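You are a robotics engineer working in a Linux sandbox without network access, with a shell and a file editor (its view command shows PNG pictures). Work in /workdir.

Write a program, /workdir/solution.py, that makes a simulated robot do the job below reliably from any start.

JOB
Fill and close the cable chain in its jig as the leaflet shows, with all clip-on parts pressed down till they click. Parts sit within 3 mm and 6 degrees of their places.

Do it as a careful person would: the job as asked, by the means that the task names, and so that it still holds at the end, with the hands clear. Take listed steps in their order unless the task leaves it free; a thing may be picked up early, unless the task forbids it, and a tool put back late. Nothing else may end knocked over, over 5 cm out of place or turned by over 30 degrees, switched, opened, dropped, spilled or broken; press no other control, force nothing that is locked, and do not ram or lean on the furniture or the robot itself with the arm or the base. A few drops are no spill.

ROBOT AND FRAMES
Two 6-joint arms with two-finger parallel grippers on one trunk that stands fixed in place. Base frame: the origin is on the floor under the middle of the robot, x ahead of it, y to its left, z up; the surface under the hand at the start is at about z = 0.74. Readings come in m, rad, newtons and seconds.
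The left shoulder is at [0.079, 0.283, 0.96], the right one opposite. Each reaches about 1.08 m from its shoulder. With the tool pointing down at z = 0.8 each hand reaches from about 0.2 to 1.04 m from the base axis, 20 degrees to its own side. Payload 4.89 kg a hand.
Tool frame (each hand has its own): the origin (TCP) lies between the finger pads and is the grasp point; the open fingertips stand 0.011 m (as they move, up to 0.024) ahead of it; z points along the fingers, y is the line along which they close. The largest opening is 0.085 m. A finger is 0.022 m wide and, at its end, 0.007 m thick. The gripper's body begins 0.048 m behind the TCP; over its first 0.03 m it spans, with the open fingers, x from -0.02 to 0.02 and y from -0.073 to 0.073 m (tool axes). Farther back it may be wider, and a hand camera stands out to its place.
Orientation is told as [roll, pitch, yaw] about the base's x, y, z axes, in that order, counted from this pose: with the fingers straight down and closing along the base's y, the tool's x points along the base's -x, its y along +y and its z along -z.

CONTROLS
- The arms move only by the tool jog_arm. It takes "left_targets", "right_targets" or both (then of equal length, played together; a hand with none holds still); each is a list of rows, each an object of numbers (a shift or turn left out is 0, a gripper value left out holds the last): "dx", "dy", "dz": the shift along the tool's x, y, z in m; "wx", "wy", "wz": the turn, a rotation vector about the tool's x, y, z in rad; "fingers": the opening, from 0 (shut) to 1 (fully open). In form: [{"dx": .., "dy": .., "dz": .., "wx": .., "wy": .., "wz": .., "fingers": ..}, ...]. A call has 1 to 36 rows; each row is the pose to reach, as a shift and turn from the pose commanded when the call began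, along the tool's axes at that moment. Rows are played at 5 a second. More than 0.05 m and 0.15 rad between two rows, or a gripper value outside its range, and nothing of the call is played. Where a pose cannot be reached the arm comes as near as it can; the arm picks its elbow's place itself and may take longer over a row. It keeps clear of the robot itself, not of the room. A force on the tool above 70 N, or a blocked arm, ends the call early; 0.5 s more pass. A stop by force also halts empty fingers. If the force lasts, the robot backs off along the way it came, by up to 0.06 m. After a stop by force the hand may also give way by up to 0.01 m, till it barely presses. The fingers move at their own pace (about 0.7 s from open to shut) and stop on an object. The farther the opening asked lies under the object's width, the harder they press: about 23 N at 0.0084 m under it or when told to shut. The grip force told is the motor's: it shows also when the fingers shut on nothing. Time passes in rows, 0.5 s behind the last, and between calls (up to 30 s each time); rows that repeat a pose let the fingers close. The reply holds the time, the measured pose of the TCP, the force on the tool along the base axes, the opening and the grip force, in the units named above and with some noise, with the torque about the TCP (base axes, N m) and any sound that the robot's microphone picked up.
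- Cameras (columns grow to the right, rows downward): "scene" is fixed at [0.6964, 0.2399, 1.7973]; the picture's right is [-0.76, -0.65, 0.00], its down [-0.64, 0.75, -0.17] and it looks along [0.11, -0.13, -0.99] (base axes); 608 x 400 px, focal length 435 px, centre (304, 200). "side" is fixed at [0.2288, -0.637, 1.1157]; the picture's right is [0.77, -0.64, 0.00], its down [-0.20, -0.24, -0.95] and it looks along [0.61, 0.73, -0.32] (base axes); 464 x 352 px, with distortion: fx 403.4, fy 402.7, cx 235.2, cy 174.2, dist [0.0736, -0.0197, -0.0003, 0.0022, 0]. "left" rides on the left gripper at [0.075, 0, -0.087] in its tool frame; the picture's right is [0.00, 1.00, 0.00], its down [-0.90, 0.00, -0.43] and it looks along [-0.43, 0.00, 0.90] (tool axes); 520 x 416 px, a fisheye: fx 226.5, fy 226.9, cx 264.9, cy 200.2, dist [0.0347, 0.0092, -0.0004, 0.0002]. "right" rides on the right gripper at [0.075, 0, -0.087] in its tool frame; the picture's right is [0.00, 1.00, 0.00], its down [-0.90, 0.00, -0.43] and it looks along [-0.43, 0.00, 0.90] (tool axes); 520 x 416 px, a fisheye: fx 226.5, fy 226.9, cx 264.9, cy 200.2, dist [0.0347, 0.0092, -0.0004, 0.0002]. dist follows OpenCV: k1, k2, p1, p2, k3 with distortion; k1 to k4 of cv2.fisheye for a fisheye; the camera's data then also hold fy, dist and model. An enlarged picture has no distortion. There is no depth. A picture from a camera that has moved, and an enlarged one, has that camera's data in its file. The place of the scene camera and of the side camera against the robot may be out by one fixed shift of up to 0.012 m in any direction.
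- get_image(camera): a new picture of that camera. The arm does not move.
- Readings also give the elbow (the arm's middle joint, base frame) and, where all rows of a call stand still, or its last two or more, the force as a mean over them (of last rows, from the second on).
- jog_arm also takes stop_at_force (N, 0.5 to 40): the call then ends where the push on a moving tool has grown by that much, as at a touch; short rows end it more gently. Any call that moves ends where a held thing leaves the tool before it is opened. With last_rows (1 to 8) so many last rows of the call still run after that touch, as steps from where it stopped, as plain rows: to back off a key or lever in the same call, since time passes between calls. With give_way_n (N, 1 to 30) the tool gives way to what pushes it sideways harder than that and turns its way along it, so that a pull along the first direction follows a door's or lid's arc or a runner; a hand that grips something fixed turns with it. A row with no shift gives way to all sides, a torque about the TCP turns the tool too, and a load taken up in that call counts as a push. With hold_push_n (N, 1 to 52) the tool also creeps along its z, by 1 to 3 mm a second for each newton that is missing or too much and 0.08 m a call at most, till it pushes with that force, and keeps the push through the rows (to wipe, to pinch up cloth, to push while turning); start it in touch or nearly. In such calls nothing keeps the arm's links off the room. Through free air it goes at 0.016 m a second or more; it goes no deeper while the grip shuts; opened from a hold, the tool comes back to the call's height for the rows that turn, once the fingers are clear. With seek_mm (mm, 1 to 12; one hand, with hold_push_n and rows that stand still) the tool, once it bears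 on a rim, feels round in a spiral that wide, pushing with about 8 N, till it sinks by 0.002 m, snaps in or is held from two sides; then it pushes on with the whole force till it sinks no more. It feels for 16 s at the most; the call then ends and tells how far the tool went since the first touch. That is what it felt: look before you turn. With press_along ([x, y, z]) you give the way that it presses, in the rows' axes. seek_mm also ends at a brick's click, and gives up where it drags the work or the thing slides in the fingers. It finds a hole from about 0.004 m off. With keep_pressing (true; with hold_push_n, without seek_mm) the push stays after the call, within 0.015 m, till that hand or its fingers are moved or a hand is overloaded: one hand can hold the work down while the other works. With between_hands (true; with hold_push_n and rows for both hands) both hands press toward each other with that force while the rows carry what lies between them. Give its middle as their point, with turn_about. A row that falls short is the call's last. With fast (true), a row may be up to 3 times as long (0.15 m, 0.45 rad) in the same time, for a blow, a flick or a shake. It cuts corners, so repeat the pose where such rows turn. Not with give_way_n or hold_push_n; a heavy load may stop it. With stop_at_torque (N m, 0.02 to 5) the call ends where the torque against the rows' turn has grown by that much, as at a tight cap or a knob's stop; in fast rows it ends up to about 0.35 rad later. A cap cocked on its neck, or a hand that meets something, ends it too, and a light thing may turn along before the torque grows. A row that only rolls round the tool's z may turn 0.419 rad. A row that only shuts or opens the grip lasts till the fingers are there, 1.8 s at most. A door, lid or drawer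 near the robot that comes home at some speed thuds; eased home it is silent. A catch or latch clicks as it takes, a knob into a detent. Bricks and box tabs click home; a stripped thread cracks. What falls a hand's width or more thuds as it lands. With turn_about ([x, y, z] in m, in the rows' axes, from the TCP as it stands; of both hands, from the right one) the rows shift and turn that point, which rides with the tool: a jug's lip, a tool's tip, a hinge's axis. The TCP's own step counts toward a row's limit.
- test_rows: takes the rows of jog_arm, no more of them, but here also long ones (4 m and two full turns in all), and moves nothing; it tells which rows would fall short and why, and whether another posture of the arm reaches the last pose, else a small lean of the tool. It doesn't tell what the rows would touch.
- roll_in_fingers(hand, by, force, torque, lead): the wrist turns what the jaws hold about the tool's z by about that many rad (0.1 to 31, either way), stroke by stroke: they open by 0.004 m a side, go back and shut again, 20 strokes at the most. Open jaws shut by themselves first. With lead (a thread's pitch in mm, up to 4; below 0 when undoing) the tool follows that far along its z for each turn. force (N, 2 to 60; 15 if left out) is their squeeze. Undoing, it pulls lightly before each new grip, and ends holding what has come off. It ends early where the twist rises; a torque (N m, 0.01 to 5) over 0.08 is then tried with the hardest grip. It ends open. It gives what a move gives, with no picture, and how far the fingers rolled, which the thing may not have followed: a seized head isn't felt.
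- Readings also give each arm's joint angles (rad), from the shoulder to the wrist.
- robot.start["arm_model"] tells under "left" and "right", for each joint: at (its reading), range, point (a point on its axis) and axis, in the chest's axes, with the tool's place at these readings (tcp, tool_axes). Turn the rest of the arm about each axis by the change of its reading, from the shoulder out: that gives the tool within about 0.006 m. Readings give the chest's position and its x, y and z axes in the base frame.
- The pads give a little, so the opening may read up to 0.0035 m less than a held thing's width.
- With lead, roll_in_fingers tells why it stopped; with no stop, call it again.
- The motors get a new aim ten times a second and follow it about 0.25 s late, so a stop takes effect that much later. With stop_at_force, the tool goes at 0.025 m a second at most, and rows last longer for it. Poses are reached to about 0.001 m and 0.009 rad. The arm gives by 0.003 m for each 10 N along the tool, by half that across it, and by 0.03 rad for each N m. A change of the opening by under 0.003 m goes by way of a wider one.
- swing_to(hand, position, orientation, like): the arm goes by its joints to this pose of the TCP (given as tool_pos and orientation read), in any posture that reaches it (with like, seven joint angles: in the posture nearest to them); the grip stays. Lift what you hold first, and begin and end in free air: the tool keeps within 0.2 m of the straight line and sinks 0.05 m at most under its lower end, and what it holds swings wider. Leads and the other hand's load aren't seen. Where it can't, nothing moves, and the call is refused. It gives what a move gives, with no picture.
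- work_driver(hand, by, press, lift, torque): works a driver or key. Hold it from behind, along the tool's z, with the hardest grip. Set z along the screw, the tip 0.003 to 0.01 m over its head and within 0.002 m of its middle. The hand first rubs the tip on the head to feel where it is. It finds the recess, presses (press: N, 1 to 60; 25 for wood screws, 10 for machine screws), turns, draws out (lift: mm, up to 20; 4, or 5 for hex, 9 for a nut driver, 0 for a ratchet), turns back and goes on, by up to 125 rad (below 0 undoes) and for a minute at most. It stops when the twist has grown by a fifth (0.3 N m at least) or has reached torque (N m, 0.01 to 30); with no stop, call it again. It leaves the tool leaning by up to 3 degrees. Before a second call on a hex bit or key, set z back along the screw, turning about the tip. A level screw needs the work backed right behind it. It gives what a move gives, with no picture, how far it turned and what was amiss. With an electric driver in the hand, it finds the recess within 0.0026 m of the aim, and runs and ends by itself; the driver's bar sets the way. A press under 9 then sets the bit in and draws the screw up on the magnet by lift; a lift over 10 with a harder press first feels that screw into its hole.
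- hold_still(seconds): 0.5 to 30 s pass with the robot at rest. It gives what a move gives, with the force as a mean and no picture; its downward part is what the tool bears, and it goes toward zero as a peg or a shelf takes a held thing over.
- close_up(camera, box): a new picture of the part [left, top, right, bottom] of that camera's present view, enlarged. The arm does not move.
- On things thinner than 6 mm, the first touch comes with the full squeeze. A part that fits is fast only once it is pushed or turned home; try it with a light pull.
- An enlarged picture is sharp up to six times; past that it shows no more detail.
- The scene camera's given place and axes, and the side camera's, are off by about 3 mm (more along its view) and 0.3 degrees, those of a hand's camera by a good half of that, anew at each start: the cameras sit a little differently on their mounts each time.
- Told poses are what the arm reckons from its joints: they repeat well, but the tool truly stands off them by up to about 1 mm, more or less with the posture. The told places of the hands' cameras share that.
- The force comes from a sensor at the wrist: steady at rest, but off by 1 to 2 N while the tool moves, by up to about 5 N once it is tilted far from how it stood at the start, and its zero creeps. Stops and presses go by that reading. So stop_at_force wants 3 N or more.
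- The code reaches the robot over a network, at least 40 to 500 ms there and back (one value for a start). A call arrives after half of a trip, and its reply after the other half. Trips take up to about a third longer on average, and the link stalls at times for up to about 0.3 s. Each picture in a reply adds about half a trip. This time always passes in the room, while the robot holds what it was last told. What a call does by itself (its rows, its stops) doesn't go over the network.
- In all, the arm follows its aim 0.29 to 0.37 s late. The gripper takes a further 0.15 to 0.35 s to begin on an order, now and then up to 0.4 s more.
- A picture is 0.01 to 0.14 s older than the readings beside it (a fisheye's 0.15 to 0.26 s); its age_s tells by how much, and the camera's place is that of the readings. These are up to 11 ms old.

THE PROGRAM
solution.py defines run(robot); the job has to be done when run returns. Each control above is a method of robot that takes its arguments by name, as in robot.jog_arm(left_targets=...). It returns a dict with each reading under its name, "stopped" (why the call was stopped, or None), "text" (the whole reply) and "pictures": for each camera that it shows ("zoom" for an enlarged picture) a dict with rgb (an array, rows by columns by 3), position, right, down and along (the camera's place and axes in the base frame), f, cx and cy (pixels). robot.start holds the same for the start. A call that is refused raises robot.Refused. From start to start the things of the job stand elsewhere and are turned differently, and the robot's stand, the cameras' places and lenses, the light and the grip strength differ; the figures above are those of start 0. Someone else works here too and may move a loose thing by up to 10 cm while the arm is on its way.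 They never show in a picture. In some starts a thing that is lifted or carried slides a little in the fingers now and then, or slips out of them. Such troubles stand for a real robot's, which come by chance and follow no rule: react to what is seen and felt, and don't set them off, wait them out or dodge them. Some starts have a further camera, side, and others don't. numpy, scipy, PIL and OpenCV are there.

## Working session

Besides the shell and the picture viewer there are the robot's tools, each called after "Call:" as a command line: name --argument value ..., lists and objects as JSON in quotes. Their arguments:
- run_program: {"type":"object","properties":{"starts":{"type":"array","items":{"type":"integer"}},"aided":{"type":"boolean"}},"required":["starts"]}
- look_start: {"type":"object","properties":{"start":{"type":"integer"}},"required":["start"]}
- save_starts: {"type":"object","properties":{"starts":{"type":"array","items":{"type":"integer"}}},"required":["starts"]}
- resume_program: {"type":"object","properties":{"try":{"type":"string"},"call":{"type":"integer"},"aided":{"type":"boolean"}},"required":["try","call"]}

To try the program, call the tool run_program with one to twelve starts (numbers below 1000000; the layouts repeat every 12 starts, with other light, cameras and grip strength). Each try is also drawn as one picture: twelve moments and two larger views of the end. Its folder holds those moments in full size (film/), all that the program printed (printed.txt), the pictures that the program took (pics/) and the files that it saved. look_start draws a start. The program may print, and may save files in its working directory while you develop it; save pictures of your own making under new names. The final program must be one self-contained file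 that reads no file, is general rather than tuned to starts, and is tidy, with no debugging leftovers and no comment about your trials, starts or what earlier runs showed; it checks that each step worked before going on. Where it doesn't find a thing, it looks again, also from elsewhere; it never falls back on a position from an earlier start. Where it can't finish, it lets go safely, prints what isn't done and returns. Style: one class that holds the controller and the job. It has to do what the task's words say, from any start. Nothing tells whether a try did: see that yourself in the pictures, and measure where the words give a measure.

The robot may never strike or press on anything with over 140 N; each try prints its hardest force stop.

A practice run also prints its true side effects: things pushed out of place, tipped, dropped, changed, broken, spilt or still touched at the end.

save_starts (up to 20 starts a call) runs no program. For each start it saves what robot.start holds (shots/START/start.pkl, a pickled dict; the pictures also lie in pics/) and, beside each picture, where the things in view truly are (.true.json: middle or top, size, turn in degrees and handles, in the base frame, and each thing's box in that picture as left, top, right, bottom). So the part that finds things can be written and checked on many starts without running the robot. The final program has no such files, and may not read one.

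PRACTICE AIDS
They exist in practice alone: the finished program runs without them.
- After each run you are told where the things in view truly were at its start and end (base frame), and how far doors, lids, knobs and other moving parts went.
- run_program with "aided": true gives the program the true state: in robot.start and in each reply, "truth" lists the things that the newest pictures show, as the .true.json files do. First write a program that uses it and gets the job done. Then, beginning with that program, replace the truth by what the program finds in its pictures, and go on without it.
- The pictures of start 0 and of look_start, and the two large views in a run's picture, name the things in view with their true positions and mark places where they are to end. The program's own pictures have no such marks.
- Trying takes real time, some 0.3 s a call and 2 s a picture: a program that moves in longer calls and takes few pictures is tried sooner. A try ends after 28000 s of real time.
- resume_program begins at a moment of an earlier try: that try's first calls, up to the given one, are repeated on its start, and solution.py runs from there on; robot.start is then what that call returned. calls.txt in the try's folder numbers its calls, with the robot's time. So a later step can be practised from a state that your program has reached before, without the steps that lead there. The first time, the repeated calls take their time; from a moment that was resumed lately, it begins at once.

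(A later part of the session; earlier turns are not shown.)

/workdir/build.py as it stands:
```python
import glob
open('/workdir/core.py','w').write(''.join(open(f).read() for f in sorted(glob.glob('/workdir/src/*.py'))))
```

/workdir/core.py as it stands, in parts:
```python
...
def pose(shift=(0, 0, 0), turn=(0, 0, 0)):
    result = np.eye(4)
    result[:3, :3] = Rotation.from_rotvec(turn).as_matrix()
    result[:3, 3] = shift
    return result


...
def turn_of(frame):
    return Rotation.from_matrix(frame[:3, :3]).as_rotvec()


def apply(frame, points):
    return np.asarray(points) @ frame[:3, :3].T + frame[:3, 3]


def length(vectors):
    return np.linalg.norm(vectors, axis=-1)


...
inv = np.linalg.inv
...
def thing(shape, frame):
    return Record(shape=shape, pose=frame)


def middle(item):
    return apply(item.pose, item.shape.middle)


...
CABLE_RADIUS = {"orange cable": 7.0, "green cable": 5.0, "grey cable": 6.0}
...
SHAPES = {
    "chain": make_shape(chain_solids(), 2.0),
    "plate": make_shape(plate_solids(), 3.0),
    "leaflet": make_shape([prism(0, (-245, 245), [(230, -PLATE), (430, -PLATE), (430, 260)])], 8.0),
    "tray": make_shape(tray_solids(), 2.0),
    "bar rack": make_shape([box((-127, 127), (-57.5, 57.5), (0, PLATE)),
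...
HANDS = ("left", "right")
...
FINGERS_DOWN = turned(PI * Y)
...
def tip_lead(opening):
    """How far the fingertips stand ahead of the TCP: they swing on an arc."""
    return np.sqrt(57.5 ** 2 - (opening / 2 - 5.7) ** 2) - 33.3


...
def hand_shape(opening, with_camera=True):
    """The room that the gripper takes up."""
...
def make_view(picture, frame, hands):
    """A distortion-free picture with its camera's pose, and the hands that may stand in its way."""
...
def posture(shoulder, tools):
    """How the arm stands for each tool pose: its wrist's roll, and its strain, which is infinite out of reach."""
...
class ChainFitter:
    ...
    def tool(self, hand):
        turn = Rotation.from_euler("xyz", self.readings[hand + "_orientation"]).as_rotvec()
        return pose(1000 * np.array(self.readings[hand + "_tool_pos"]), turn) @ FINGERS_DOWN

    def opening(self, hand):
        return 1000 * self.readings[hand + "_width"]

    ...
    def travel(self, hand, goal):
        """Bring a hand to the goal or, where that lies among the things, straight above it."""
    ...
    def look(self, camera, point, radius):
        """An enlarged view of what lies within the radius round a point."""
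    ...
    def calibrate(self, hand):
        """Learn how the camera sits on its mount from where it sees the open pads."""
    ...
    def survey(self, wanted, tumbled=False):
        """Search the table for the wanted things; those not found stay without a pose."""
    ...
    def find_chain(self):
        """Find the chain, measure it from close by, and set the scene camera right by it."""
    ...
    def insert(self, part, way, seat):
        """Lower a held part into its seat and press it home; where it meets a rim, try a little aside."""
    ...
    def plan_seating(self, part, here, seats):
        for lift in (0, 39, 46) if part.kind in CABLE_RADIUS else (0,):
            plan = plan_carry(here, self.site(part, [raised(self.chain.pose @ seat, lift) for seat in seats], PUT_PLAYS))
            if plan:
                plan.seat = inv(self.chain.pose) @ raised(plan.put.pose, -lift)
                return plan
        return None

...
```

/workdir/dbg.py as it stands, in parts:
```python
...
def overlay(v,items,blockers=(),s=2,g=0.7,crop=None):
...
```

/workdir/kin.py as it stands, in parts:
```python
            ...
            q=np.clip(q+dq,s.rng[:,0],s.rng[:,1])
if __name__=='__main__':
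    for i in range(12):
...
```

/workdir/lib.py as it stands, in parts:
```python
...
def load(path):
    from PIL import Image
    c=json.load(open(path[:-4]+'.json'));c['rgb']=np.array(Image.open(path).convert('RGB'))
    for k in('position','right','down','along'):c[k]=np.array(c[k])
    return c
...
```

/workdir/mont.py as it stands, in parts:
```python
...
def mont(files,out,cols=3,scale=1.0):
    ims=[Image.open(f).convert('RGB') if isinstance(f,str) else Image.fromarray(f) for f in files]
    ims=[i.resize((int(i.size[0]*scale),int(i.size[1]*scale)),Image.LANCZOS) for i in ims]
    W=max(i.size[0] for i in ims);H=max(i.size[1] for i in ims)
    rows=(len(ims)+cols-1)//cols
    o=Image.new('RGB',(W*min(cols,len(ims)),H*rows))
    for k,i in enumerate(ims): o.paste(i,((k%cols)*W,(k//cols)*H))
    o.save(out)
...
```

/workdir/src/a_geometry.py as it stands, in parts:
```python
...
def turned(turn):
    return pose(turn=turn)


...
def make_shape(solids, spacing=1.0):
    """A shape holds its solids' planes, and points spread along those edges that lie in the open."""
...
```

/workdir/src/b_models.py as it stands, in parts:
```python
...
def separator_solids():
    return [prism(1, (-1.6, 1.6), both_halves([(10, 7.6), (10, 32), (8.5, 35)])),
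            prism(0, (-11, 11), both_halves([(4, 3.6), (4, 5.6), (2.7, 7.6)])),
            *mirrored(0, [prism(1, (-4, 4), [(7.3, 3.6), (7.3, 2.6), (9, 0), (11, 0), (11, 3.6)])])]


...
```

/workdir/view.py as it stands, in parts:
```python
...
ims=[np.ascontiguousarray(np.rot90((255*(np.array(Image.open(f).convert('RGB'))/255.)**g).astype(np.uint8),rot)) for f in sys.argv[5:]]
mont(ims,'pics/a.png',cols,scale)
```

```bash
cd /workdir && cp t.py plantest.py && python - <<'E'
s=open('/workdir/src/f_job.py').read()
s=s.replace('''        for lift in (0, 39, 46) if part.kind in CABLE_RADIUS else (0,):
''','''        """The fingers fit only into the middle lane; the outer cables are let go just above theirs."""
        lifts = (0,) if part.kind not in CABLE_RADIUS else (39, 46) if seats[0][1, 3] else (0, 39, 46)
        for lift in lifts:
''')
open('/workdir/src/f_job.py','w').write(s)
E
cat > harness.py <<'E'
import os; os.environ['OMP_NUM_THREADS']='1'
import sys; sys.path.insert(0,'/workdir')
from dbg import *
import core, traceback
cv2.setNumThreads(1)
NAMES={'strain relief comb':'comb','orange cable length':'orange cable','green cable length':'green cable','grey cable length':'grey cable','black end bracket':'black bracket','blue end bracket':'blue bracket'}
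def f1(a):return '['+' '.join(f'{x:.1f}' for x in a)+']'
def sh(T):return f1(T[:3,3])+f1(Rotation.from_matrix(T[:3,:3]).as_euler('xyz',degrees=True))
class Counter:
    def __init__(s,r):s.r=r;s.n=0;s.start=r.start;s.Refused=r.Refused
    def __getattr__(s,k):
        def f(**kw):
            s.n+=1;return getattr(s.r,k)(**kw)
        return f
class Dev(ChainFitter):
    def __init__(s,robot,state=None):
        robot=Counter(robot);now=robot.start
        if state:
            st=pickle.load(open(state,'rb'));robot.start=pickle.load(open(os.path.dirname(state)+'/start.pkl','rb'));robot.n=st['n']
        super().__init__(robot);s.readings=now;s.nv=0;s.t0=time.time();s.depth=0
        os.makedirs('v',exist_ok=True);os.makedirs('s',exist_ok=True);pickle.dump(dict(robot.start),open('s/start.pkl','wb'))
        if state:
            s.mounts=st['mounts'];s.readings=st['readings']
            for t,d in zip(s.things,st['things']):vars(t).update(d)
        m0,r0=core.match,core.refit
        def match(item,views,known,centre,reach,tumbled,*a,**k):
            s.depth+=1;t=time.process_time();r=m0(item,views,known,centre,reach,tumbled,*a,**k);s.depth-=1
            s.note('match',item,views,known,r,dict(centre=centre,reach=reach,tumbled=tumbled),f'{time.process_time()-t:.0f}s');return r
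        def refit(item,views,known,reach,slack,axes=np.eye(3),frame=None):
            r=r0(item,views,known,reach,slack,axes,frame)
            if not s.depth:
                p=item.pose if frame is None else frame
                s.note('refit',item,views,known,r,dict(reach=reach,slack=slack,axes=axes,frame=p),'moved '+f1((middle(r)-apply(p,r.shape.middle))@axes)+f1(np.degrees(turn_of(r.pose@inv(p)))@axes))
            return r
        core.match,core.refit=match,refit
    def truth(s,kind,c):
        T=[t for t in s.readings.get('truth') or [] if NAMES.get(t['name'],t['name'])==kind]
        if not T:return ''
        t=min(T,key=lambda t:length(1000*np.array(t['centre'])-c));e=c-1000*np.array(t['centre'])
        return f"ERR {f1(e)} yaw {t['yaw']} tilt {t['tilt']}" if length(e)<40 else 'ERR?'
    def note(s,what,item,views,known,r,args,extra):
        s.nn=getattr(s,'nn',0)+1
        pickle.dump(dict(what=what,kind=item.kind,views=[v.id for v in views],known=[(k.kind,k.pose) for k in known],pose=r.pose,args=args),open(f'v/f{s.nn}.pkl','wb'))
        print(f"      {what}#{s.nn} {item.kind} q{r.quality:.2f} m{r.merit:.0f} {sh(r.pose)} {extra}",s.truth(item.kind,middle(r)))
    def view_of(s,camera,picture):
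        v=super().view_of(camera,picture);v.id=s.robot.n
        pickle.dump(dict(jpg=cv2.imencode('.jpg',picture['rgb'],[1,95,cv2.IMWRITE_JPEG_SAMPLING_FACTOR,cv2.IMWRITE_JPEG_SAMPLING_FACTOR_444])[1],f=picture['f'],cx=picture['cx'],cy=picture['cy'],pose=v.pose,hands=[(s.opening(h),s.tool(h)) for h in HANDS]),open(f'v/{v.id}.pkl','wb'))
        return v
    def jog(s,hand,rows,**o):
        try:return super().jog(hand,rows,**o)
        finally:
            r=s.readings;ex=[x for x in r['text'].split('\n') if not x.startswith(('left_','right_','chest','t:')) and 'joints allow' not in x]
            ex=[('FORCE' if 'changed by as much' in x else x[:150]) for x in ex]
            if ex:print(f"      c{s.robot.n} {hand} {sh(s.tool(hand)@FINGERS_DOWN)} F{f1(r[hand+'_ft_force'])} w{s.opening(hand):.1f}",o or '',*ex)
    def save(s):
        pickle.dump(dict(n=s.robot.n,mounts=s.mounts,readings={k:v for k,v in s.readings.items() if k!='pictures'},things=[{k:v for k,v in vars(t).items() if k!='shape'} for t in s.things]),open(f's/{s.robot.n}.pkl','wb'))
    def misfit(s,part,seat):
        r=super().misfit(part,seat)
        if length(r[0])<15 and getattr(s,'lm',None)!=f1(r[0]):s.lm=f1(r[0]);print('    MISFIT',part.kind,f1(r[0]),f'{np.degrees(r[1]):.1f}')
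        return r
def wrap(name,ind):
    def f(s,*a,**k):
        def d(x):
            if hasattr(x,'kind'):return x.kind
            if hasattr(x,'opening'):return f"{x.hand} cost {x.cost:.1f}+{x.hold:.1f} w{x.width}/{x.opening} tilt {np.degrees(np.arccos(min(1,-x.tool[2,2]))):.0f} tip{f1(apply(x.grip,tip_lead(x.width)*Z))}"
            return x if isinstance(x,(str,int)) else ''
        if name in('fit_one','advance'):s.save()
        print(' '*ind+name,*map(d,a),f"c{s.robot.n} t{s.readings['t']:.0f} real{time.time()-s.t0:.0f} cpu{time.process_time():.0f}" if ind<=1 else f'c{s.robot.n}')
        r=getattr(ChainFitter,name)(s,*a,**k)
        if name=='close_on':print('      width',round(s.opening(a[1].hand),1),f1(s.readings[a[1].hand+'_ft_force']))
        if name=='insert':print('      ended at',sh(inv(a[2])@inv(s.chain.pose)@a[0].pose),'clicked',s.clicked)
        return r
    if hasattr(ChainFitter,name):setattr(Dev,name,f)
for n,i in dict(fit_one=0,find_chain=0,survey=1,advance=2,take=3,insert=3,set_down=3,hand_over=3,press_home=3,push_along=3,clear_away=3,close_on=4).items():wrap(n,i)
def start(robot,state=None):
    sys.stdout=open('log.txt','w',buffering=1)
    return Dev(robot,state)
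def run(robot):
    try:start(robot).run()
    except Exception:print(traceback.format_exc());raise
E
cat > look.py <<'E'
# usage: look.py rundir fitnumbers...  (prefix v for a plain view)
from harness import *
import glob
def lv(d,i):
    p=pickle.load(open(f'{d}/v/{i}.pkl','rb'));p['rgb']=cv2.imdecode(p['jpg'],1)
    return make_view(p,p['pose'],[thing(hand_shape(round(o),False),T) for o,T in p['hands']])
def lf(d,n):
    f=Record(**pickle.load(open(f'{d}/v/f{n}.pkl','rb')))
    f.views=[lv(d,i) for i in f.views];f.known=[Record(kind=k,shape=SHAPES[k],pose=p) for k,p in f.known];f.item=Record(kind=f.kind,shape=SHAPES[f.kind],pose=f.pose);return f
def rd(a):return a if '/' in a else 'runs/%03d_start%s'%(int(a.split(':')[0]),a.split(':')[1])
if __name__=='__main__':
    ims=[]
    for n in sys.argv[1:]:
        if ':' in n or '/' in n:d=rd(n)
        elif n[0]=='v':ims.append(overlay(lv(d,n[1:]),[],[],1))
        else:
            f=lf(d,n.strip('ka'))
            for v in f.views:
                im=overlay(v,[f.item]+(f.known if 'k' in n else []),f.known,2,crop=None if n[-1] in 'ka' else 400)
                im=cv2.resize(im,(400,400*im.shape[0]//im.shape[1]),interpolation=cv2.INTER_AREA);cv2.putText(im,d.split('start')[-1]+' #'+n,(3,14),0,.5,(0,0,255),1);ims.append(im)
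    mont(ims,'pics/a.png',4,1)
E
python build.py; printf "import sys; sys.path.insert(0,'/workdir')\nfrom harness import run\n" > solution.py
```

```text
(no output)
```

Call:
run_program --starts '[0]' --aided true

```text
start 0: the program ran to its end; ended at 915 s after 487 calls; force stops 0; side effects: fill chain was pushed out of place; picture: runs/009_start0/film.png
truly, at the start (base frame, m): strain relief comb middle [0.933, 0.405, 0.766], turned -91.0 degrees; strain relief comb middle [0.932, 0.361, 0.766], turned -91.0 degrees; orange cable length middle [0.984, 0.13, 0.763], turned -96.0 degrees; green cable length middle [1.016, 0.126, 0.761], turned -96.0 degrees; grey cable length middle [1.048, 0.123, 0.762], turned -96.0 degrees; separator middle [0.736, 0.442, 0.768], turned -91.0 degrees; separator middle [0.734, 0.378, 0.768], turned -91.0 degrees; separator middle [0.776, 0.441, 0.768], turned -91.0 degrees; separator middle [0.774, 0.377, 0.768], turned -91.0 degrees; separator middle [0.816, 0.44, 0.768], turned -91.0 degrees; separator middle [0.814, 0.376, 0.768], turned -91.0 degrees; black end bracket middle [0.726, 0.162, 0.758], turned -108.0 degrees; blue end bracket middle [0.701, 0.054, 0.758], turned -113.0 degrees; crossbar middle [0.696, -0.2, 0.758], turned 0.0 degrees; crossbar middle [1.006, -0.145, 0.746], turned 146.0 degrees; crossbar middle [0.889, -0.128, 0.746], turned 88.0 degrees
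truly, at the end (base frame, m): strain relief comb middle [0.933, 0.405, 0.766], turned -91.0 degrees; strain relief comb middle [0.932, 0.361, 0.766], turned -91.0 degrees; orange cable length middle [0.984, 0.13, 0.763], turned -96.0 degrees; green cable length middle [1.016, 0.126, 0.761], turned -96.0 degrees; grey cable length middle [1.048, 0.123, 0.762], turned -96.0 degrees; separator middle [0.751, -0.037, 0.79], turned 90.0 degrees; separator middle [0.734, 0.378, 0.768], turned -91.0 degrees; separator middle [0.776, 0.441, 0.768], turned -91.0 degrees; separator middle [0.774, 0.377, 0.768], turned -91.0 degrees; separator middle [0.816, 0.44, 0.768], turned -91.0 degrees; separator middle [0.814, 0.376, 0.768], turned -91.0 degrees; black end bracket middle [0.726, 0.162, 0.758], turned -108.0 degrees; blue end bracket middle [0.701, 0.054, 0.758], turned -113.0 degrees; crossbar middle [0.696, -0.2, 0.758], turned 0.0 degrees; crossbar middle [1.006, -0.145, 0.746], turned 146.0 degrees; crossbar middle [0.889, -0.128, 0.746], turned 88.0 degrees
```

```bash
cd /workdir; wc runs/009_start0/log.txt; head -90 runs/009_start0/log.txt | cut -c1-200
```

```text
  308  3871 26032 runs/009_start0/log.txt
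find_chain c6 t9 real8 cpu1
 survey  c6 t9 real8 cpu1
      match#1 chain q0.94 m1714 [872.6 102.5 748.5][-0.1 0.0 89.9] 0s 
      match#2 chain q0.90 m3467 [870.5 100.8 748.4][-0.1 -0.0 89.9] 1s 
 survey  c13 t19 real20 cpu4
      match#3 orange cable q1.00 m590 [983.9 130.3 763.0][0.0 -0.0 84.4] 0s ERR [-0.1 0.3 -0.0] yaw -96.0 tilt 0
      match#4 green cable q0.97 m486 [1015.5 127.3 761.0][-0.0 -0.0 84.4] 0s ERR [-0.5 1.3 -0.0] yaw -96.0 tilt 0
      match#5 grey cable q0.75 m365 [1042.9 124.3 762.0][-0.0 -0.0 86.0] 0s ERR [-5.1 1.3 -0.0] yaw -96.0 tilt 0
      match#6 grey cable q0.66 m164 [1036.4 15.9 762.0][-0.0 -0.0 84.4] 0s ERR?
      match#7 grey cable q0.51 m8 [597.0 329.8 762.0][-0.0 0.0 89.9] 0s ERR?
      match#8 grey cable q0.54 m-58 [736.6 -166.0 762.0][0.0 0.0 0.1] 0s ERR?
      match#9 cable rack q0.75 m281 [1015.7 126.3 740.0][-0.0 -0.0 84.6] 0s 
      match#10 blue bracket q0.92 m323 [701.1 55.3 740.0][0.0 -0.0 -112.8] 0s ERR [0.1 1.3 0.3] yaw -113.0 tilt 0
      match#11 marker q0.98 m56 [697.0 297.5 740.0][-0.0 -0.0 107.5] 0s 
      match#12 tray q0.73 m2040 [844.2 408.3 739.6][-0.0 0.0 -1.4] 0s 
      match#13 tray q0.32 m1106 [785.5 -202.3 740.0][0.0 -0.0 -1.8] 0s 
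      match#14 tray q0.27 m1146 [758.3 331.5 740.0][0.0 -0.0 -94.3] 0s 
      match#15 tray q0.31 m1301 [667.0 411.4 739.9][0.0 -0.0 179.3] 0s 
      match#16 black bracket q0.91 m342 [726.6 163.1 740.0][0.0 -0.0 71.5] 0s ERR [0.6 1.1 0.3] yaw -108.0 tilt 0
      match#17 crossbar q0.88 m221 [1005.1 -143.5 739.9][-0.0 -0.0 146.4] 0s ERR [-0.9 1.5 0.0] yaw 146.0 tilt 0
      match#18 crossbar q0.97 m250 [662.0 -65.5 740.0][-0.0 0.0 151.7] 0s ERR?
      match#19 crossbar q0.91 m212 [695.9 -204.4 740.0][-0.0 0.0 -0.1] 0s ERR [-0.1 -4.4 -11.9] yaw 0.0 tilt 0
      match#20 crossbar q0.88 m228 [888.9 -126.9 739.9][0.0 -0.0 87.5] 0s ERR [-0.1 1.1 0.0] yaw 88.0 tilt 0
      match#21 crossbar q0.90 m143 [798.9 -356.1 740.0][0.0 -0.0 79.3] 0s ERR?
      match#22 bar rack q0.86 m1797 [799.7 -198.8 739.9][-0.0 -0.0 -179.9] 0s 
fit_one separator  c35 t25 real74 cpu26
  advance separator  c35
      refit#23 tray q0.76 m2345 [844.6 407.3 738.3][-0.0 -0.1 -1.6] moved [0.4 -1.0 -1.2][0.0 -0.1 -0.2] 
      match#24 separator q0.71 m78 [774.9 377.1 748.3][-0.1 -0.3 88.5] 0s ERR [0.9 -0.0 -2.2] yaw -91.0 tilt 0
      match#25 separator q0.77 m79 [776.7 441.5 748.5][0.0 -0.2 89.0] 0s ERR [0.7 0.4 -2.0] yaw -91.0 tilt 0
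      match#26 separator q0.75 m59 [735.0 377.7 747.0][-0.5 0.2 88.2] 0s ERR [0.8 -0.2 -3.5] yaw -91.0 tilt 0
      match#27 separator q0.74 m74 [736.6 442.4 748.7][0.1 0.1 88.3] 2s ERR [0.6 0.5 -1.8] yaw -91.0 tilt 0
   take separator left cost 0.1+0.0 w3.2/15.2 tilt 0 tip[-0.5 0.0 24.0] c39
      refit#28 separator q0.93 m56 [736.0 443.4 748.7][-0.1 -0.1 -91.8] moved [-0.6 0.9 0.1][0.0 -0.0 -0.0] ERR [0.0 1.4 -1.8] yaw -91.0 tilt 0
    close_on separator left cost 0.1+0.0 w3.2/15.2 tilt 0 tip[-0.5 0.0 24.0] c44
      width 3.3 [-0.1 0.0 0.6]
   insert separator left cost 0.1+0.0 w3.2/8.2 tilt 0 tip[-0.5 0.0 24.0]  c46
      refit#29 separator q0.83 m31 [857.1 102.4 761.4][-0.5 -2.3 89.7] moved [0.8 -0.1 -0.4][-0.4 1.9 0.3] ERR [-0.0 -0.3 -1.1] yaw 90.0 tilt 0
      refit#30 chain q0.88 m728 [870.1 100.0 748.7][0.2 0.1 -90.1] moved [-0.4 -0.8 0.3][0.1 -0.1 0.0] 
      refit#31 separator q0.78 m26 [857.6 101.2 758.3][-0.4 -1.5 89.4] moved [0.6 -0.0 0.0][-0.1 1.5 0.2] ERR [-0.6 -0.2 -1.2] yaw 90.0 tilt 2
      refit#32 chain q0.86 m662 [870.1 100.2 748.7][0.2 0.2 -90.1] moved [-0.3 -0.6 0.3][0.1 -0.1 0.0] 
      c52 left [857.3 99.8 795.0][-0.3 -2.8 -89.5] F[0.1 -0.1 0.8] w3.3 {'stop_at_force': 5} heard: snap FORCE
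      ended at [-0.4 0.4 -1.5][-0.1 -0.5 0.1] clicked True
  advance separator  c54
      match#33 separator q0.60 m31 [858.1 99.9 742.8][0.5 -0.4 89.4] 1s ERR [1.2 -0.2 -5.7] yaw 91.0 tilt 0
    MISFIT separator [1.0 0.8 -6.0] 0.9
   press_home separator c58
      c62 left [858.3 99.4 806.9][0.0 -0.1 0.1] F[-0.2 0.4 2.2] w0.0 {'stop_at_force': 14} FORCE
  advance separator  c64
      match#34 separator q0.69 m51 [857.1 100.0 748.8][-4.9 -6.5 89.7] 1s ERR [-1.4 -2.0 0.1] yaw 91.0 tilt 0
    MISFIT separator [2.8 -1.8 -0.1] 8.0
   take separator left cost 0.0+0.6 w20.0/32.0 tilt 8 tip[0.0 -4.5 11.5] c68
      refit#35 separator q0.57 m14 [857.1 100.2 748.8][-4.9 -6.5 89.7] moved [-0.0 0.2 0.0][-0.0 0.0 0.0] ERR [-1.4 -1.8 0.1] yaw 91.0 tilt 0
    close_on separator left cost 0.0+0.6 w20.0/32.0 tilt 8 tip[0.0 -4.5 11.5] c73
      width 21.6 [-0.8 5.1 2.4]
   insert separator left cost 0.0+0.6 w20.0/25.0 tilt 0 tip[0.0 -4.5 11.5]  c75
      refit#36 separator q0.06 m-52 [882.5 201.2 762.1][2.2 -0.4 90.0] moved [0.7 0.2 -0.7][0.1 2.5 -0.1] ERR [-1.8 0.1 2.6] yaw 91.0 tilt 4
      refit#37 chain q0.14 m-471 [870.5 100.8 747.8][0.1 0.1 -90.4] moved [0.1 0.0 -0.6][0.0 0.0 -0.3] 
      refit#38 separator q0.11 m-34 [885.3 200.3 758.9][-1.6 0.1 89.5] moved [-0.5 -0.0 0.4][-0.1 -1.1 0.0] ERR [-1.2 0.3 2.4] yaw 91.0 tilt 1
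      refit#39 chain q0.17 m-449 [870.5 100.6 748.1][0.1 0.0 -90.3] moved [0.0 -0.2 -0.3][-0.0 0.0 -0.2] 
      c81 left [887.7 200.0 789.9][0.1 -1.3 -0.1] F[0.3 0.9 1.9] w20.0 {'stop_at_force': 5} FORCE
      refit#40 separator q0.27 m-7 [886.4 200.6 759.3][-7.5 -0.1 89.9] moved [-0.5 -0.1 1.0][-0.1 -7.6 0.0] ERR [-0.9 -0.4 1.7] yaw 91.0 tilt 7
      refit#41 chain q0.21 m-419 [871.2 100.5 747.7][0.1 0.0 -89.9] moved [0.7 -0.3 -0.7][-0.0 0.1 0.1] 
      refit#42 separator q0.26 m-9 [886.1 200.3 758.4][-0.9 0.0 89.9] moved [-0.2 -0.1 -0.1][-0.1 -0.8 0.0] ERR [-0.2 0.3 1.9] yaw 91.0 tilt 1
      refit#43 chain q0.20 m-432 [871.1 100.7 748.3][0.2 0.1 -89.6] moved [0.6 -0.1 -0.1][0.0 -0.0 0.5] 
      refit#44 separator q0.33 m-4 [884.3 200.7 758.2][0.1 0.2 90.5] moved [-0.4 0.1 0.7][0.2 0.2 -0.1] ERR [0.3 -0.3 0.7] yaw 91.0 tilt 2
      refit#45 chain q0.23 m-371 [870.7 101.1 748.3][0.2 0.1 -89.8] moved [0.2 0.3 -0.1][0.0 -0.0 0.3] 
      c88 left [889.7 201.2 793.3][0.3 6.6 -0.1] F[0.3 0.5 -1.1] w20.0 {'stop_at_force': 5} FORCE
      refit#46 separator q0.34 m-3 [884.2 201.5 759.8][-0.9 -0.1 90.5] moved [-0.3 0.1 0.8][0.1 -0.8 -0.0] ERR [-0.1 0.5 0.3] yaw 91.0 tilt 0
      refit#47 chain q0.23 m-399 [869.6 100.6 748.1][0.1 -0.0 -89.9] moved [-0.8 -0.1 -0.3][-0.1 0.0 0.2] 
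      refit#48 separator q0.37 m-5 [881.6 200.5 758.6][-0.4 -0.1 89.9] moved [-0.1 -0.0 -0.2][-0.0 -0.2 -0.0] ERR [0.5 0.5 0.1] yaw 91.0 tilt 1
      refit#49 chain q0.23 m-407 [869.3 100.8 748.7][0.1 0.0 -90.0] moved [-1.2 0.0 0.3][-0.0 0.0 0.1] 
      c93 left [887.5 200.5 793.4][0.0 7.9 -0.2] F[-0.2 0.9 -1.2] w20.0 {'stop_at_force': 5} FORCE
      refit#50 separator q0.30 m-8 [882.1 200.5 760.7][-0.6 0.2 90.1] moved [-0.4 0.1 0.3][-0.0 -0.6 -0.0] ERR [-0.1 0.6 0.2] yaw 91.0 tilt 0
      refit#51 chain q0.22 m-411 [869.6 100.7 747.5][0.1 -0.1 -90.1] moved [-0.8 0.0 -0.9][-0.1 0.0 0.0] 
      c96 left [888.5 199.6 793.6][0.3 8.3 -0.2] F[-0.2 0.7 -1.0] w20.0 {'stop_at_force': 5} FORCE
      refit#52 separator q0.36 m-4 [882.8 200.1 758.8][-0.1 -0.1 90.1] moved [-0.2 -0.0 0.4][0.0 0.1 -0.1] ERR [0.8 0.0 -0.7] yaw 91.0 tilt 1
      refit#53 chain q0.24 m-370 [869.7 100.6 747.9][0.1 0.0 -90.1] moved [-0.8 -0.1 -0.5][0.0 -0.0 -0.1] 
      refit#54 separator q0.30 m-6 [883.1 200.9 758.2][0.1 0.4 89.6] moved [-0.2 0.1 0.3][0.1 0.1 -0.0] ERR [1.2 0.0 -1.3] yaw 90.0 tilt 1
      refit#55 chain q0.23 m-392 [869.8 100.8 747.6][0.1 0.0 -90.2] moved [-0.7 0.0 -0.7][0.0 0.0 -0.1] 
      c101 left [888.6 201.8 793.1][0.2 7.9 -0.6] F[0.0 0.5 0.7] w20.0 {'stop_at_force': 5} FORCE
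      refit#56 separator q0.38 m-1 [883.0 201.5 759.6][-0.1 -0.2 90.2] moved [-0.0 -0.0 0.3][0.1 0.0 -0.1] ERR [1.0 0.5 -0.9] yaw 91.0 tilt 1
      refit#57 chain q0.23 m-386 [870.0 100.5 747.8][0.1 -0.0 -90.0] moved [-0.5 -0.3 -0.6][-0.1 0.0 0.1] 
      refit#58 separator q0.33 m-7 [884.4 200.5 757.9][0.7 0.2 89.8] moved [-0.2 -0.0 0.2][0.0 0.3 -0.0] ERR [1.6 0.5 -1.6] yaw 90.0 tilt 1
      refit#59 chain q0.23 m-382 [870.2 100.6 747.6][0.1 0.0 -90.2] moved [-0.2 -0.1 -0.8][-0.0 0.0 -0.1] 
      c106 left [890.3 200.6 793.2][0.5 7.9 -0.6] F[0.1 1.0 -0.6] w20.0 {'stop_at_force': 5} FORCE
      refit#60 separator q0.37 m-8 [885.4 200.3 759.8][2.4 -0.2 89.7] moved [-0.5 0.0 -0.3][0.0 2.5 0.0] ERR [1.2 0.3 -1.7] yaw 90.0 tilt 1
      refit#61 chain q0.21 m-462 [870.8 101.0 749.0][0.2 0.1 -89.9] moved [0.3 0.2 0.6][0.1 -0.0 0.2] 
      refit#62 separator q0.33 m-7 [882.3 200.4 758.9][-2.8 0.2 90.3] moved [-0.0 -0.1 0.6][-0.0 -2.3 -0.0] ERR [1.5 0.5 -1.6] yaw 91.0 tilt 3
      refit#63 chain q0.20 m-400 [871.1 101.1 746.9][0.1 0.0 -90.0] moved [0.6 0.3 -1.5][-0.0 0.0 0.1] 
```

```bash
cd /workdir; python look.py 9:0 27k 27 33 34 28 29 30a 31
```

```text
(no output)
```

View /workdir/pics/a.png

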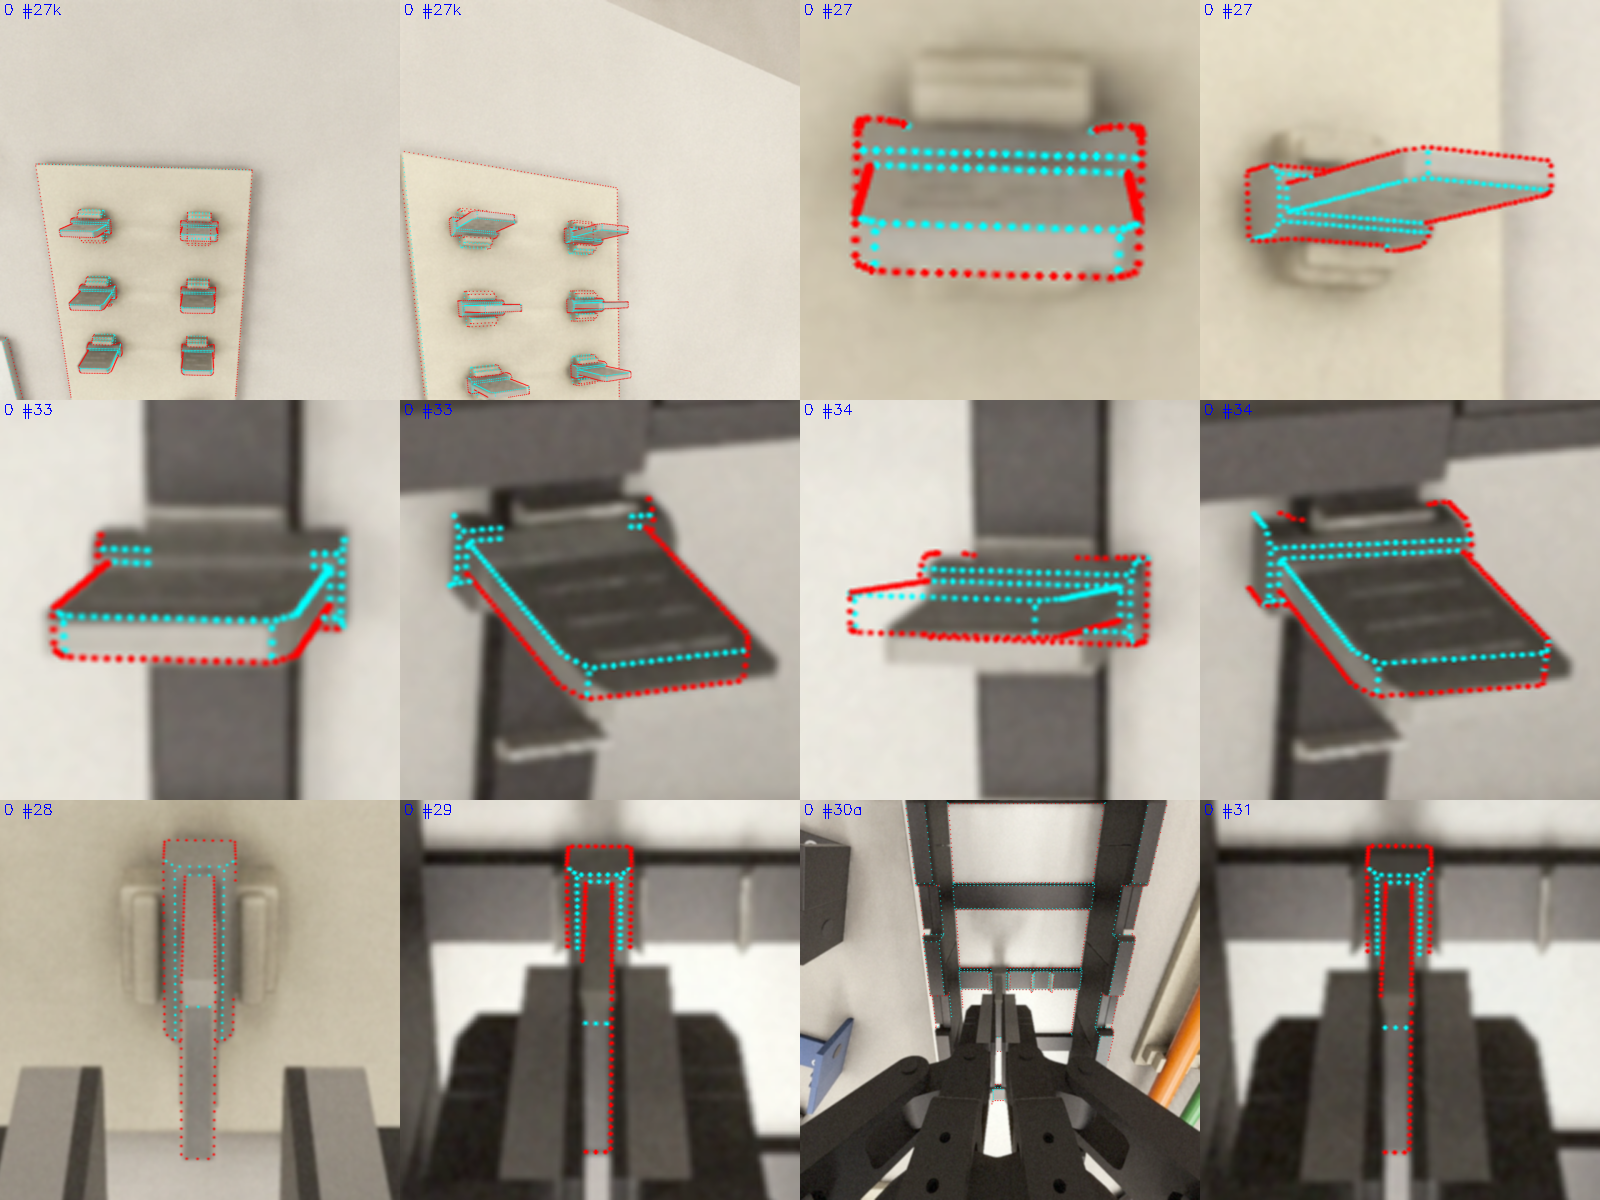

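```bash
cd /workdir && cat > solution.py <<'E'
import sys; sys.path.insert(0,'/workdir')
from harness import *
def run(robot):
    c=start(robot)
    for h in HANDS:c.calibrate(h);print(h,sh(c.mounts[h]))
    c.find_chain();tray=c.things[3];c.survey([tray])
    L=[]
    for h,name,p in(('left','tray',apply(tray.pose,(-68,0,20))),('left','chain',apply(c.chain.pose,(-60,0,20))),('right','chain',apply(c.chain.pose,(60,0,20)))):
        for lx,ly,yaw in((0,-.15,0),(.55,-.15,0),(-.55,-.15,0),(0,-.7,0),(0,.3,0),(0,-.3,1.5),(.5,-.4,1.5),(-.5,-.4,1.5),(0,-.3,-1.5),(.5,-.4,-1.5),(-.5,-.4,-1.5)):
            T=pose(p,(lx,ly,0))@turned(yaw*Z)@FINGERS_DOWN@pose(-240*Z,0.1*Y)@pose(-CAMERA[:3,3])
            if np.isfinite(posture(c.shoulders[h],T).strain):
                c.travel(h,T);v=c.look(h,p,100);L.append((h,name,p,(lx,ly,yaw),v.id))
    pickle.dump((L,c.chain.pose,tray.pose,c.mounts),open('L.pkl','wb'))
E
cat > t.py <<'E'
from look import *
for a in sys.argv[1:]:
    d=rd(a);L,ch,tr,M=pickle.load(open(d+'/L.pkl','rb'));print(a,sh(ch),[sh(M[h]) for h in HANDS])
    seps=make_shape([apply(s,x) for k,s in TRAY_SPOTS[:6] for x in separator_solids()])
    for mode in('cam','tcp'):
      R={}
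      for h,name,p,par,i in L:
        v=lv(d,i);it=thing(SHAPES['chain'],ch) if name=='chain' else thing(seps,tr)
        T=fit(it,[v],[],3,(5,5,5,.02,.02,.02));T=fit(thing(it.shape,T),[v],[],1,(5,5,5,.02,.02,.02))
        C=v.pose if mode=='cam' else v.hands[HANDS.index(h)].pose@CAMERA@M[h]
        q=apply(C@inv(v.pose)@T@inv(it.pose),p);A=(v.hands[HANDS.index(h)].pose@turned(-.1*Y))[:3,:3]
        R.setdefault((h,name),[]).append((A,(q-p)@A))
        if a==sys.argv[1] and mode=='cam':print('  ',h,name,par,f1((q-p)@A),f1(1000*turn_of(T@inv(it.pose))@A))
      for k,r in R.items():
        A=np.vstack([np.c_[x.T,np.eye(3)] for x,_ in r]);b=np.concatenate([e for _,e in r]);w=np.tile([1,1,.3],len(r))
        s=np.linalg.lstsq(A*w[:,None],b*w,rcond=None)[0];print(' ',mode,k,len(r),'world',f1(s[:3]),'mount',f1(s[3:]),'rms',(b-A@s).reshape(-1,3).std(0))
E
```

```text
(no output)
```

Call:
run_program --starts '[0,11]' --aided true

```text
start 0: the program ran to its end; ended at 135 s after 72 calls; force stops 0; side effects: none; picture: runs/010_start0/film.png
truly, at the start (base frame, m): strain relief comb middle [0.933, 0.405, 0.766], turned -91.0 degrees; strain relief comb middle [0.932, 0.361, 0.766], turned -91.0 degrees; orange cable length middle [0.984, 0.13, 0.763], turned -96.0 degrees; green cable length middle [1.016, 0.126, 0.761], turned -96.0 degrees; grey cable length middle [1.048, 0.123, 0.762], turned -96.0 degrees; separator middle [0.736, 0.442, 0.768], turned -91.0 degrees; separator middle [0.734, 0.378, 0.768], turned -91.0 degrees; separator middle [0.776, 0.441, 0.768], turned -91.0 degrees; separator middle [0.774, 0.377, 0.768], turned -91.0 degrees; separator middle [0.816, 0.44, 0.768], turned -91.0 degrees; separator middle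 [0.814, 0.376, 0.768], turned -91.0 degrees; black end bracket middle [0.726, 0.162, 0.758], turned -108.0 degrees; blue end bracket middle [0.701, 0.054, 0.758], turned -113.0 degrees; crossbar middle [0.696, -0.2, 0.758], turned 0.0 degrees; crossbar middle [1.006, -0.145, 0.746], turned 146.0 degrees; crossbar middle [0.889, -0.128, 0.746], turned 88.0 degrees
truly, at the end (base frame, m): strain relief comb middle [0.933, 0.405, 0.766], turned -91.0 degrees; strain relief comb middle [0.932, 0.361, 0.766], turned -91.0 degrees; orange cable length middle [0.984, 0.13, 0.763], turned -96.0 degrees; green cable length middle [1.016, 0.126, 0.761], turned -96.0 degrees; grey cable length middle [1.048, 0.123, 0.762], turned -96.0 degrees; separator middle [0.736, 0.442, 0.768], turned -91.0 degrees; separator middle [0.734, 0.378, 0.768], turned -91.0 degrees; separator middle [0.776, 0.441, 0.768], turned -91.0 degrees; separator middle [0.774, 0.377, 0.768], turned -91.0 degrees; separator middle [0.816, 0.44, 0.768], turned -91.0 degrees; separator middle [0.814, 0.376, 0.768], turned -91.0 degrees; black end bracket middle [0.726, 0.162, 0.758], turned -108.0 degrees; blue end bracket middle [0.701, 0.054, 0.758], turned -113.0 degrees; crossbar middle [0.696, -0.2, 0.758], turned 0.0 degrees; crossbar middle [1.006, -0.145, 0.746], turned 146.0 degrees; crossbar middle [0.889, -0.128, 0.746], turned 88.0 degrees

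start 11: the program ran to its end; ended at 139 s after 70 calls; force stops 0; side effects: none; picture: runs/010_start11/film.png
truly, at the start (base frame, m): strain relief comb middle [0.899, 0.236, 0.766], turned -92.0 degrees; strain relief comb middle [0.897, 0.192, 0.766], turned -92.0 degrees; orange cable length middle [0.981, -0.045, 0.763], turned -91.0 degrees; green cable length middle [1.013, -0.045, 0.761], turned -91.0 degrees; grey cable length middle [1.045, -0.046, 0.762], turned -91.0 degrees; separator middle [0.702, 0.275, 0.768], turned -92.0 degrees; separator middle [0.7, 0.211, 0.768], turned -92.0 degrees; separator middle [0.742, 0.274, 0.768], turned -92.0 degrees; separator middle [0.74, 0.21, 0.768], turned -92.0 degrees; separator middle [0.782, 0.272, 0.768], turned -92.0 degrees; separator middle [0.78, 0.208, 0.768], turned -92.0 degrees; black end bracket middle [0.687, 0.058, 0.758], turned 122.0 degrees; blue end bracket middle [0.735, -0.222, 0.758], turned 42.0 degrees; crossbar middle [0.732, -0.061, 0.746], turned 141.0 degrees; crossbar middle [0.85, -0.322, 0.758], turned -24.0 degrees; crossbar middle [0.69, -0.368, 0.758], turned -38.0 degrees
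truly, at the end (base frame, m): strain relief comb middle [0.899, 0.236, 0.766], turned -92.0 degrees; strain relief comb middle [0.897, 0.192, 0.766], turned -92.0 degrees; orange cable length middle [0.981, -0.045, 0.763], turned -91.0 degrees; green cable length middle [1.013, -0.045, 0.761], turned -91.0 degrees; grey cable length middle [1.045, -0.046, 0.762], turned -91.0 degrees; separator middle [0.702, 0.275, 0.768], turned -92.0 degrees; separator middle [0.7, 0.211, 0.768], turned -92.0 degrees; separator middle [0.742, 0.274, 0.768], turned -92.0 degrees; separator middle [0.74, 0.21, 0.768], turned -92.0 degrees; separator middle [0.782, 0.272, 0.768], turned -92.0 degrees; separator middle [0.78, 0.208, 0.768], turned -92.0 degrees; black end bracket middle [0.687, 0.058, 0.758], turned 122.0 degrees; blue end bracket middle [0.735, -0.222, 0.758], turned 42.0 degrees; crossbar middle [0.732, -0.061, 0.746], turned 141.0 degrees; crossbar middle [0.85, -0.322, 0.758], turned -24.0 degrees; crossbar middle [0.69, -0.368, 0.758], turned -38.0 degrees
```

```bash
cd /workdir && python t.py 10:0 10:11
```

```text
10:0 [870.6 100.3 748.0][0.2 0.1 -90.1] ['[0.7 -0.1 0.3][0.0 -0.1 -0.1]', '[0.4 1.3 0.3][0.0 -0.0 -0.0]']
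   left tray (0, -0.15, 0) [0.7 0.2 0.1] [-4.4 1.1 2.1]
   left tray (0.55, -0.15, 0) [0.4 0.2 0.1] [-0.4 -1.4 2.2]
   left tray (-0.55, -0.15, 0) [1.1 0.6 0.2] [-2.4 -3.3 2.7]
   left tray (0, -0.7, 0) [1.2 0.1 -1.2] [-2.1 2.3 2.4]
   left tray (0, -0.3, 1.5) [-0.1 1.5 -0.5] [3.6 -3.6 3.5]
   left tray (0.5, -0.4, 1.5) [0.1 1.1 -0.5] [5.2 -4.7 0.6]
   left tray (-0.5, -0.4, 1.5) [-0.2 1.7 -0.2] [7.2 -0.6 5.2]
   left tray (0, -0.3, -1.5) [-0.3 -0.6 -0.9] [-8.3 0.3 1.5]
   left tray (0.5, -0.4, -1.5) [-0.2 -0.7 -0.5] [-9.7 1.7 -0.3]
   left tray (-0.5, -0.4, -1.5) [-0.4 -1.0 0.0] [-9.1 -3.8 5.7]
   left chain (0, -0.15, 0) [0.2 0.4 -1.1] [-8.0 4.6 0.4]
   left chain (-0.55, -0.15, 0) [0.1 0.1 -1.4] [-4.9 1.6 -1.4]
   left chain (0, -0.7, 0) [0.3 -0.1 -0.7] [-5.1 -6.9 0.8]
   left chain (0, -0.3, 1.5) [0.1 0.7 -0.7] [8.4 -6.0 1.8]
   left chain (0.5, -0.4, 1.5) [0.0 0.6 -0.9] [5.9 -0.2 -2.8]
   left chain (-0.5, -0.4, 1.5) [-0.1 1.2 -0.7] [3.9 -5.6 3.1]
   left chain (0, -0.3, -1.5) [-0.5 0.0 -0.9] [-11.4 0.9 0.1]
   left chain (0.5, -0.4, -1.5) [-0.2 -0.1 -1.4] [-8.7 -3.0 -3.0]
   left chain (-0.5, -0.4, -1.5) [-0.2 -0.2 -0.7] [-6.7 1.0 2.6]
   right chain (0.55, -0.15, 0) [-0.8 0.1 -2.5] [2.6 1.6 2.5]
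   right chain (0, -0.7, 0) [0.1 -0.8 -0.9] [2.8 -6.1 0.1]
   right chain (0, -0.3, 1.5) [0.2 1.0 -1.0] [9.9 1.7 0.3]
   right chain (0.5, -0.4, 1.5) [0.0 1.1 -1.7] [5.2 2.6 -3.5]
   right chain (0, -0.3, -1.5) [-1.2 -0.2 -1.0] [-10.8 -3.7 -0.4]
   right chain (0.5, -0.4, -1.5) [-1.6 -0.3 -0.9] [-5.6 -2.9 -2.7]
   right chain (-0.5, -0.4, -1.5) [-1.3 -0.1 -0.3] [-9.4 1.6 4.5]
  cam ('left', 'tray') 10 world [-1.0 -0.1 -0.5] mount [-0.3 0.4 -0.4] rms [0.22 0.18 0.33]
  cam ('left', 'chain') 9 world [-0.4 -0.2 -0.2] mount [-0.2 0.3 -1.0] rms [0.09 0.18 0.3 ]
  cam ('right', 'chain') 7 world [-0.5 -0.8 -0.3] mount [-0.7 0.5 -1.2] rms [0.26 0.28 0.52]
  tcp ('left', 'tray') 10 world [-1.3 -0.4 0.2] mount [-0.2 0.3 -0.1] rms [0.14 0.19 0.25]
  tcp ('left', 'chain') 9 world [-0.5 -0.3 0.5] mount [-0.1 0.3 -0.7] rms [0.13 0.14 0.26]
  tcp ('right', 'chain') 7 world [-0.3 -0.5 0.1] mount [-0.5 0.7 -0.6] rms [0.19 0.15 0.34]
10:11 [870.6 -50.0 748.0][0.2 0.0 -89.9] ['[1.0 0.2 -2.9][0.0 0.0 0.0]', '[0.1 -0.3 -0.8][0.0 -0.0 -0.0]']
  cam ('left', 'tray') 10 world [1.1 0.2 -0.6] mount [0.2 -0.1 -0.2] rms [0.14 0.51 0.79]
  cam ('left', 'chain') 7 world [-0.3 -0.5 -0.5] mount [0.2 -0.4 -1.5] rms [0.09 0.15 0.5 ]
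  cam ('right', 'chain') 8 world [-0.5 -1.6 0.2] mount [-0.1 1.0 -0.9] rms [0.11 0.15 0.19]
  tcp ('left', 'tray') 10 world [1.0 0.4 0.2] mount [0.3 -0.1 0.0] rms [0.16 0.5  0.77]
  tcp ('left', 'chain') 7 world [-0.5 -0.3 0.4] mount [0.5 -0.4 -1.1] rms [0.14 0.11 0.32]
  tcp ('right', 'chain') 8 world [-0.6 -0.5 0.3] mount [0.0 1.1 -0.7] rms [0.11 0.08 0.27]
```

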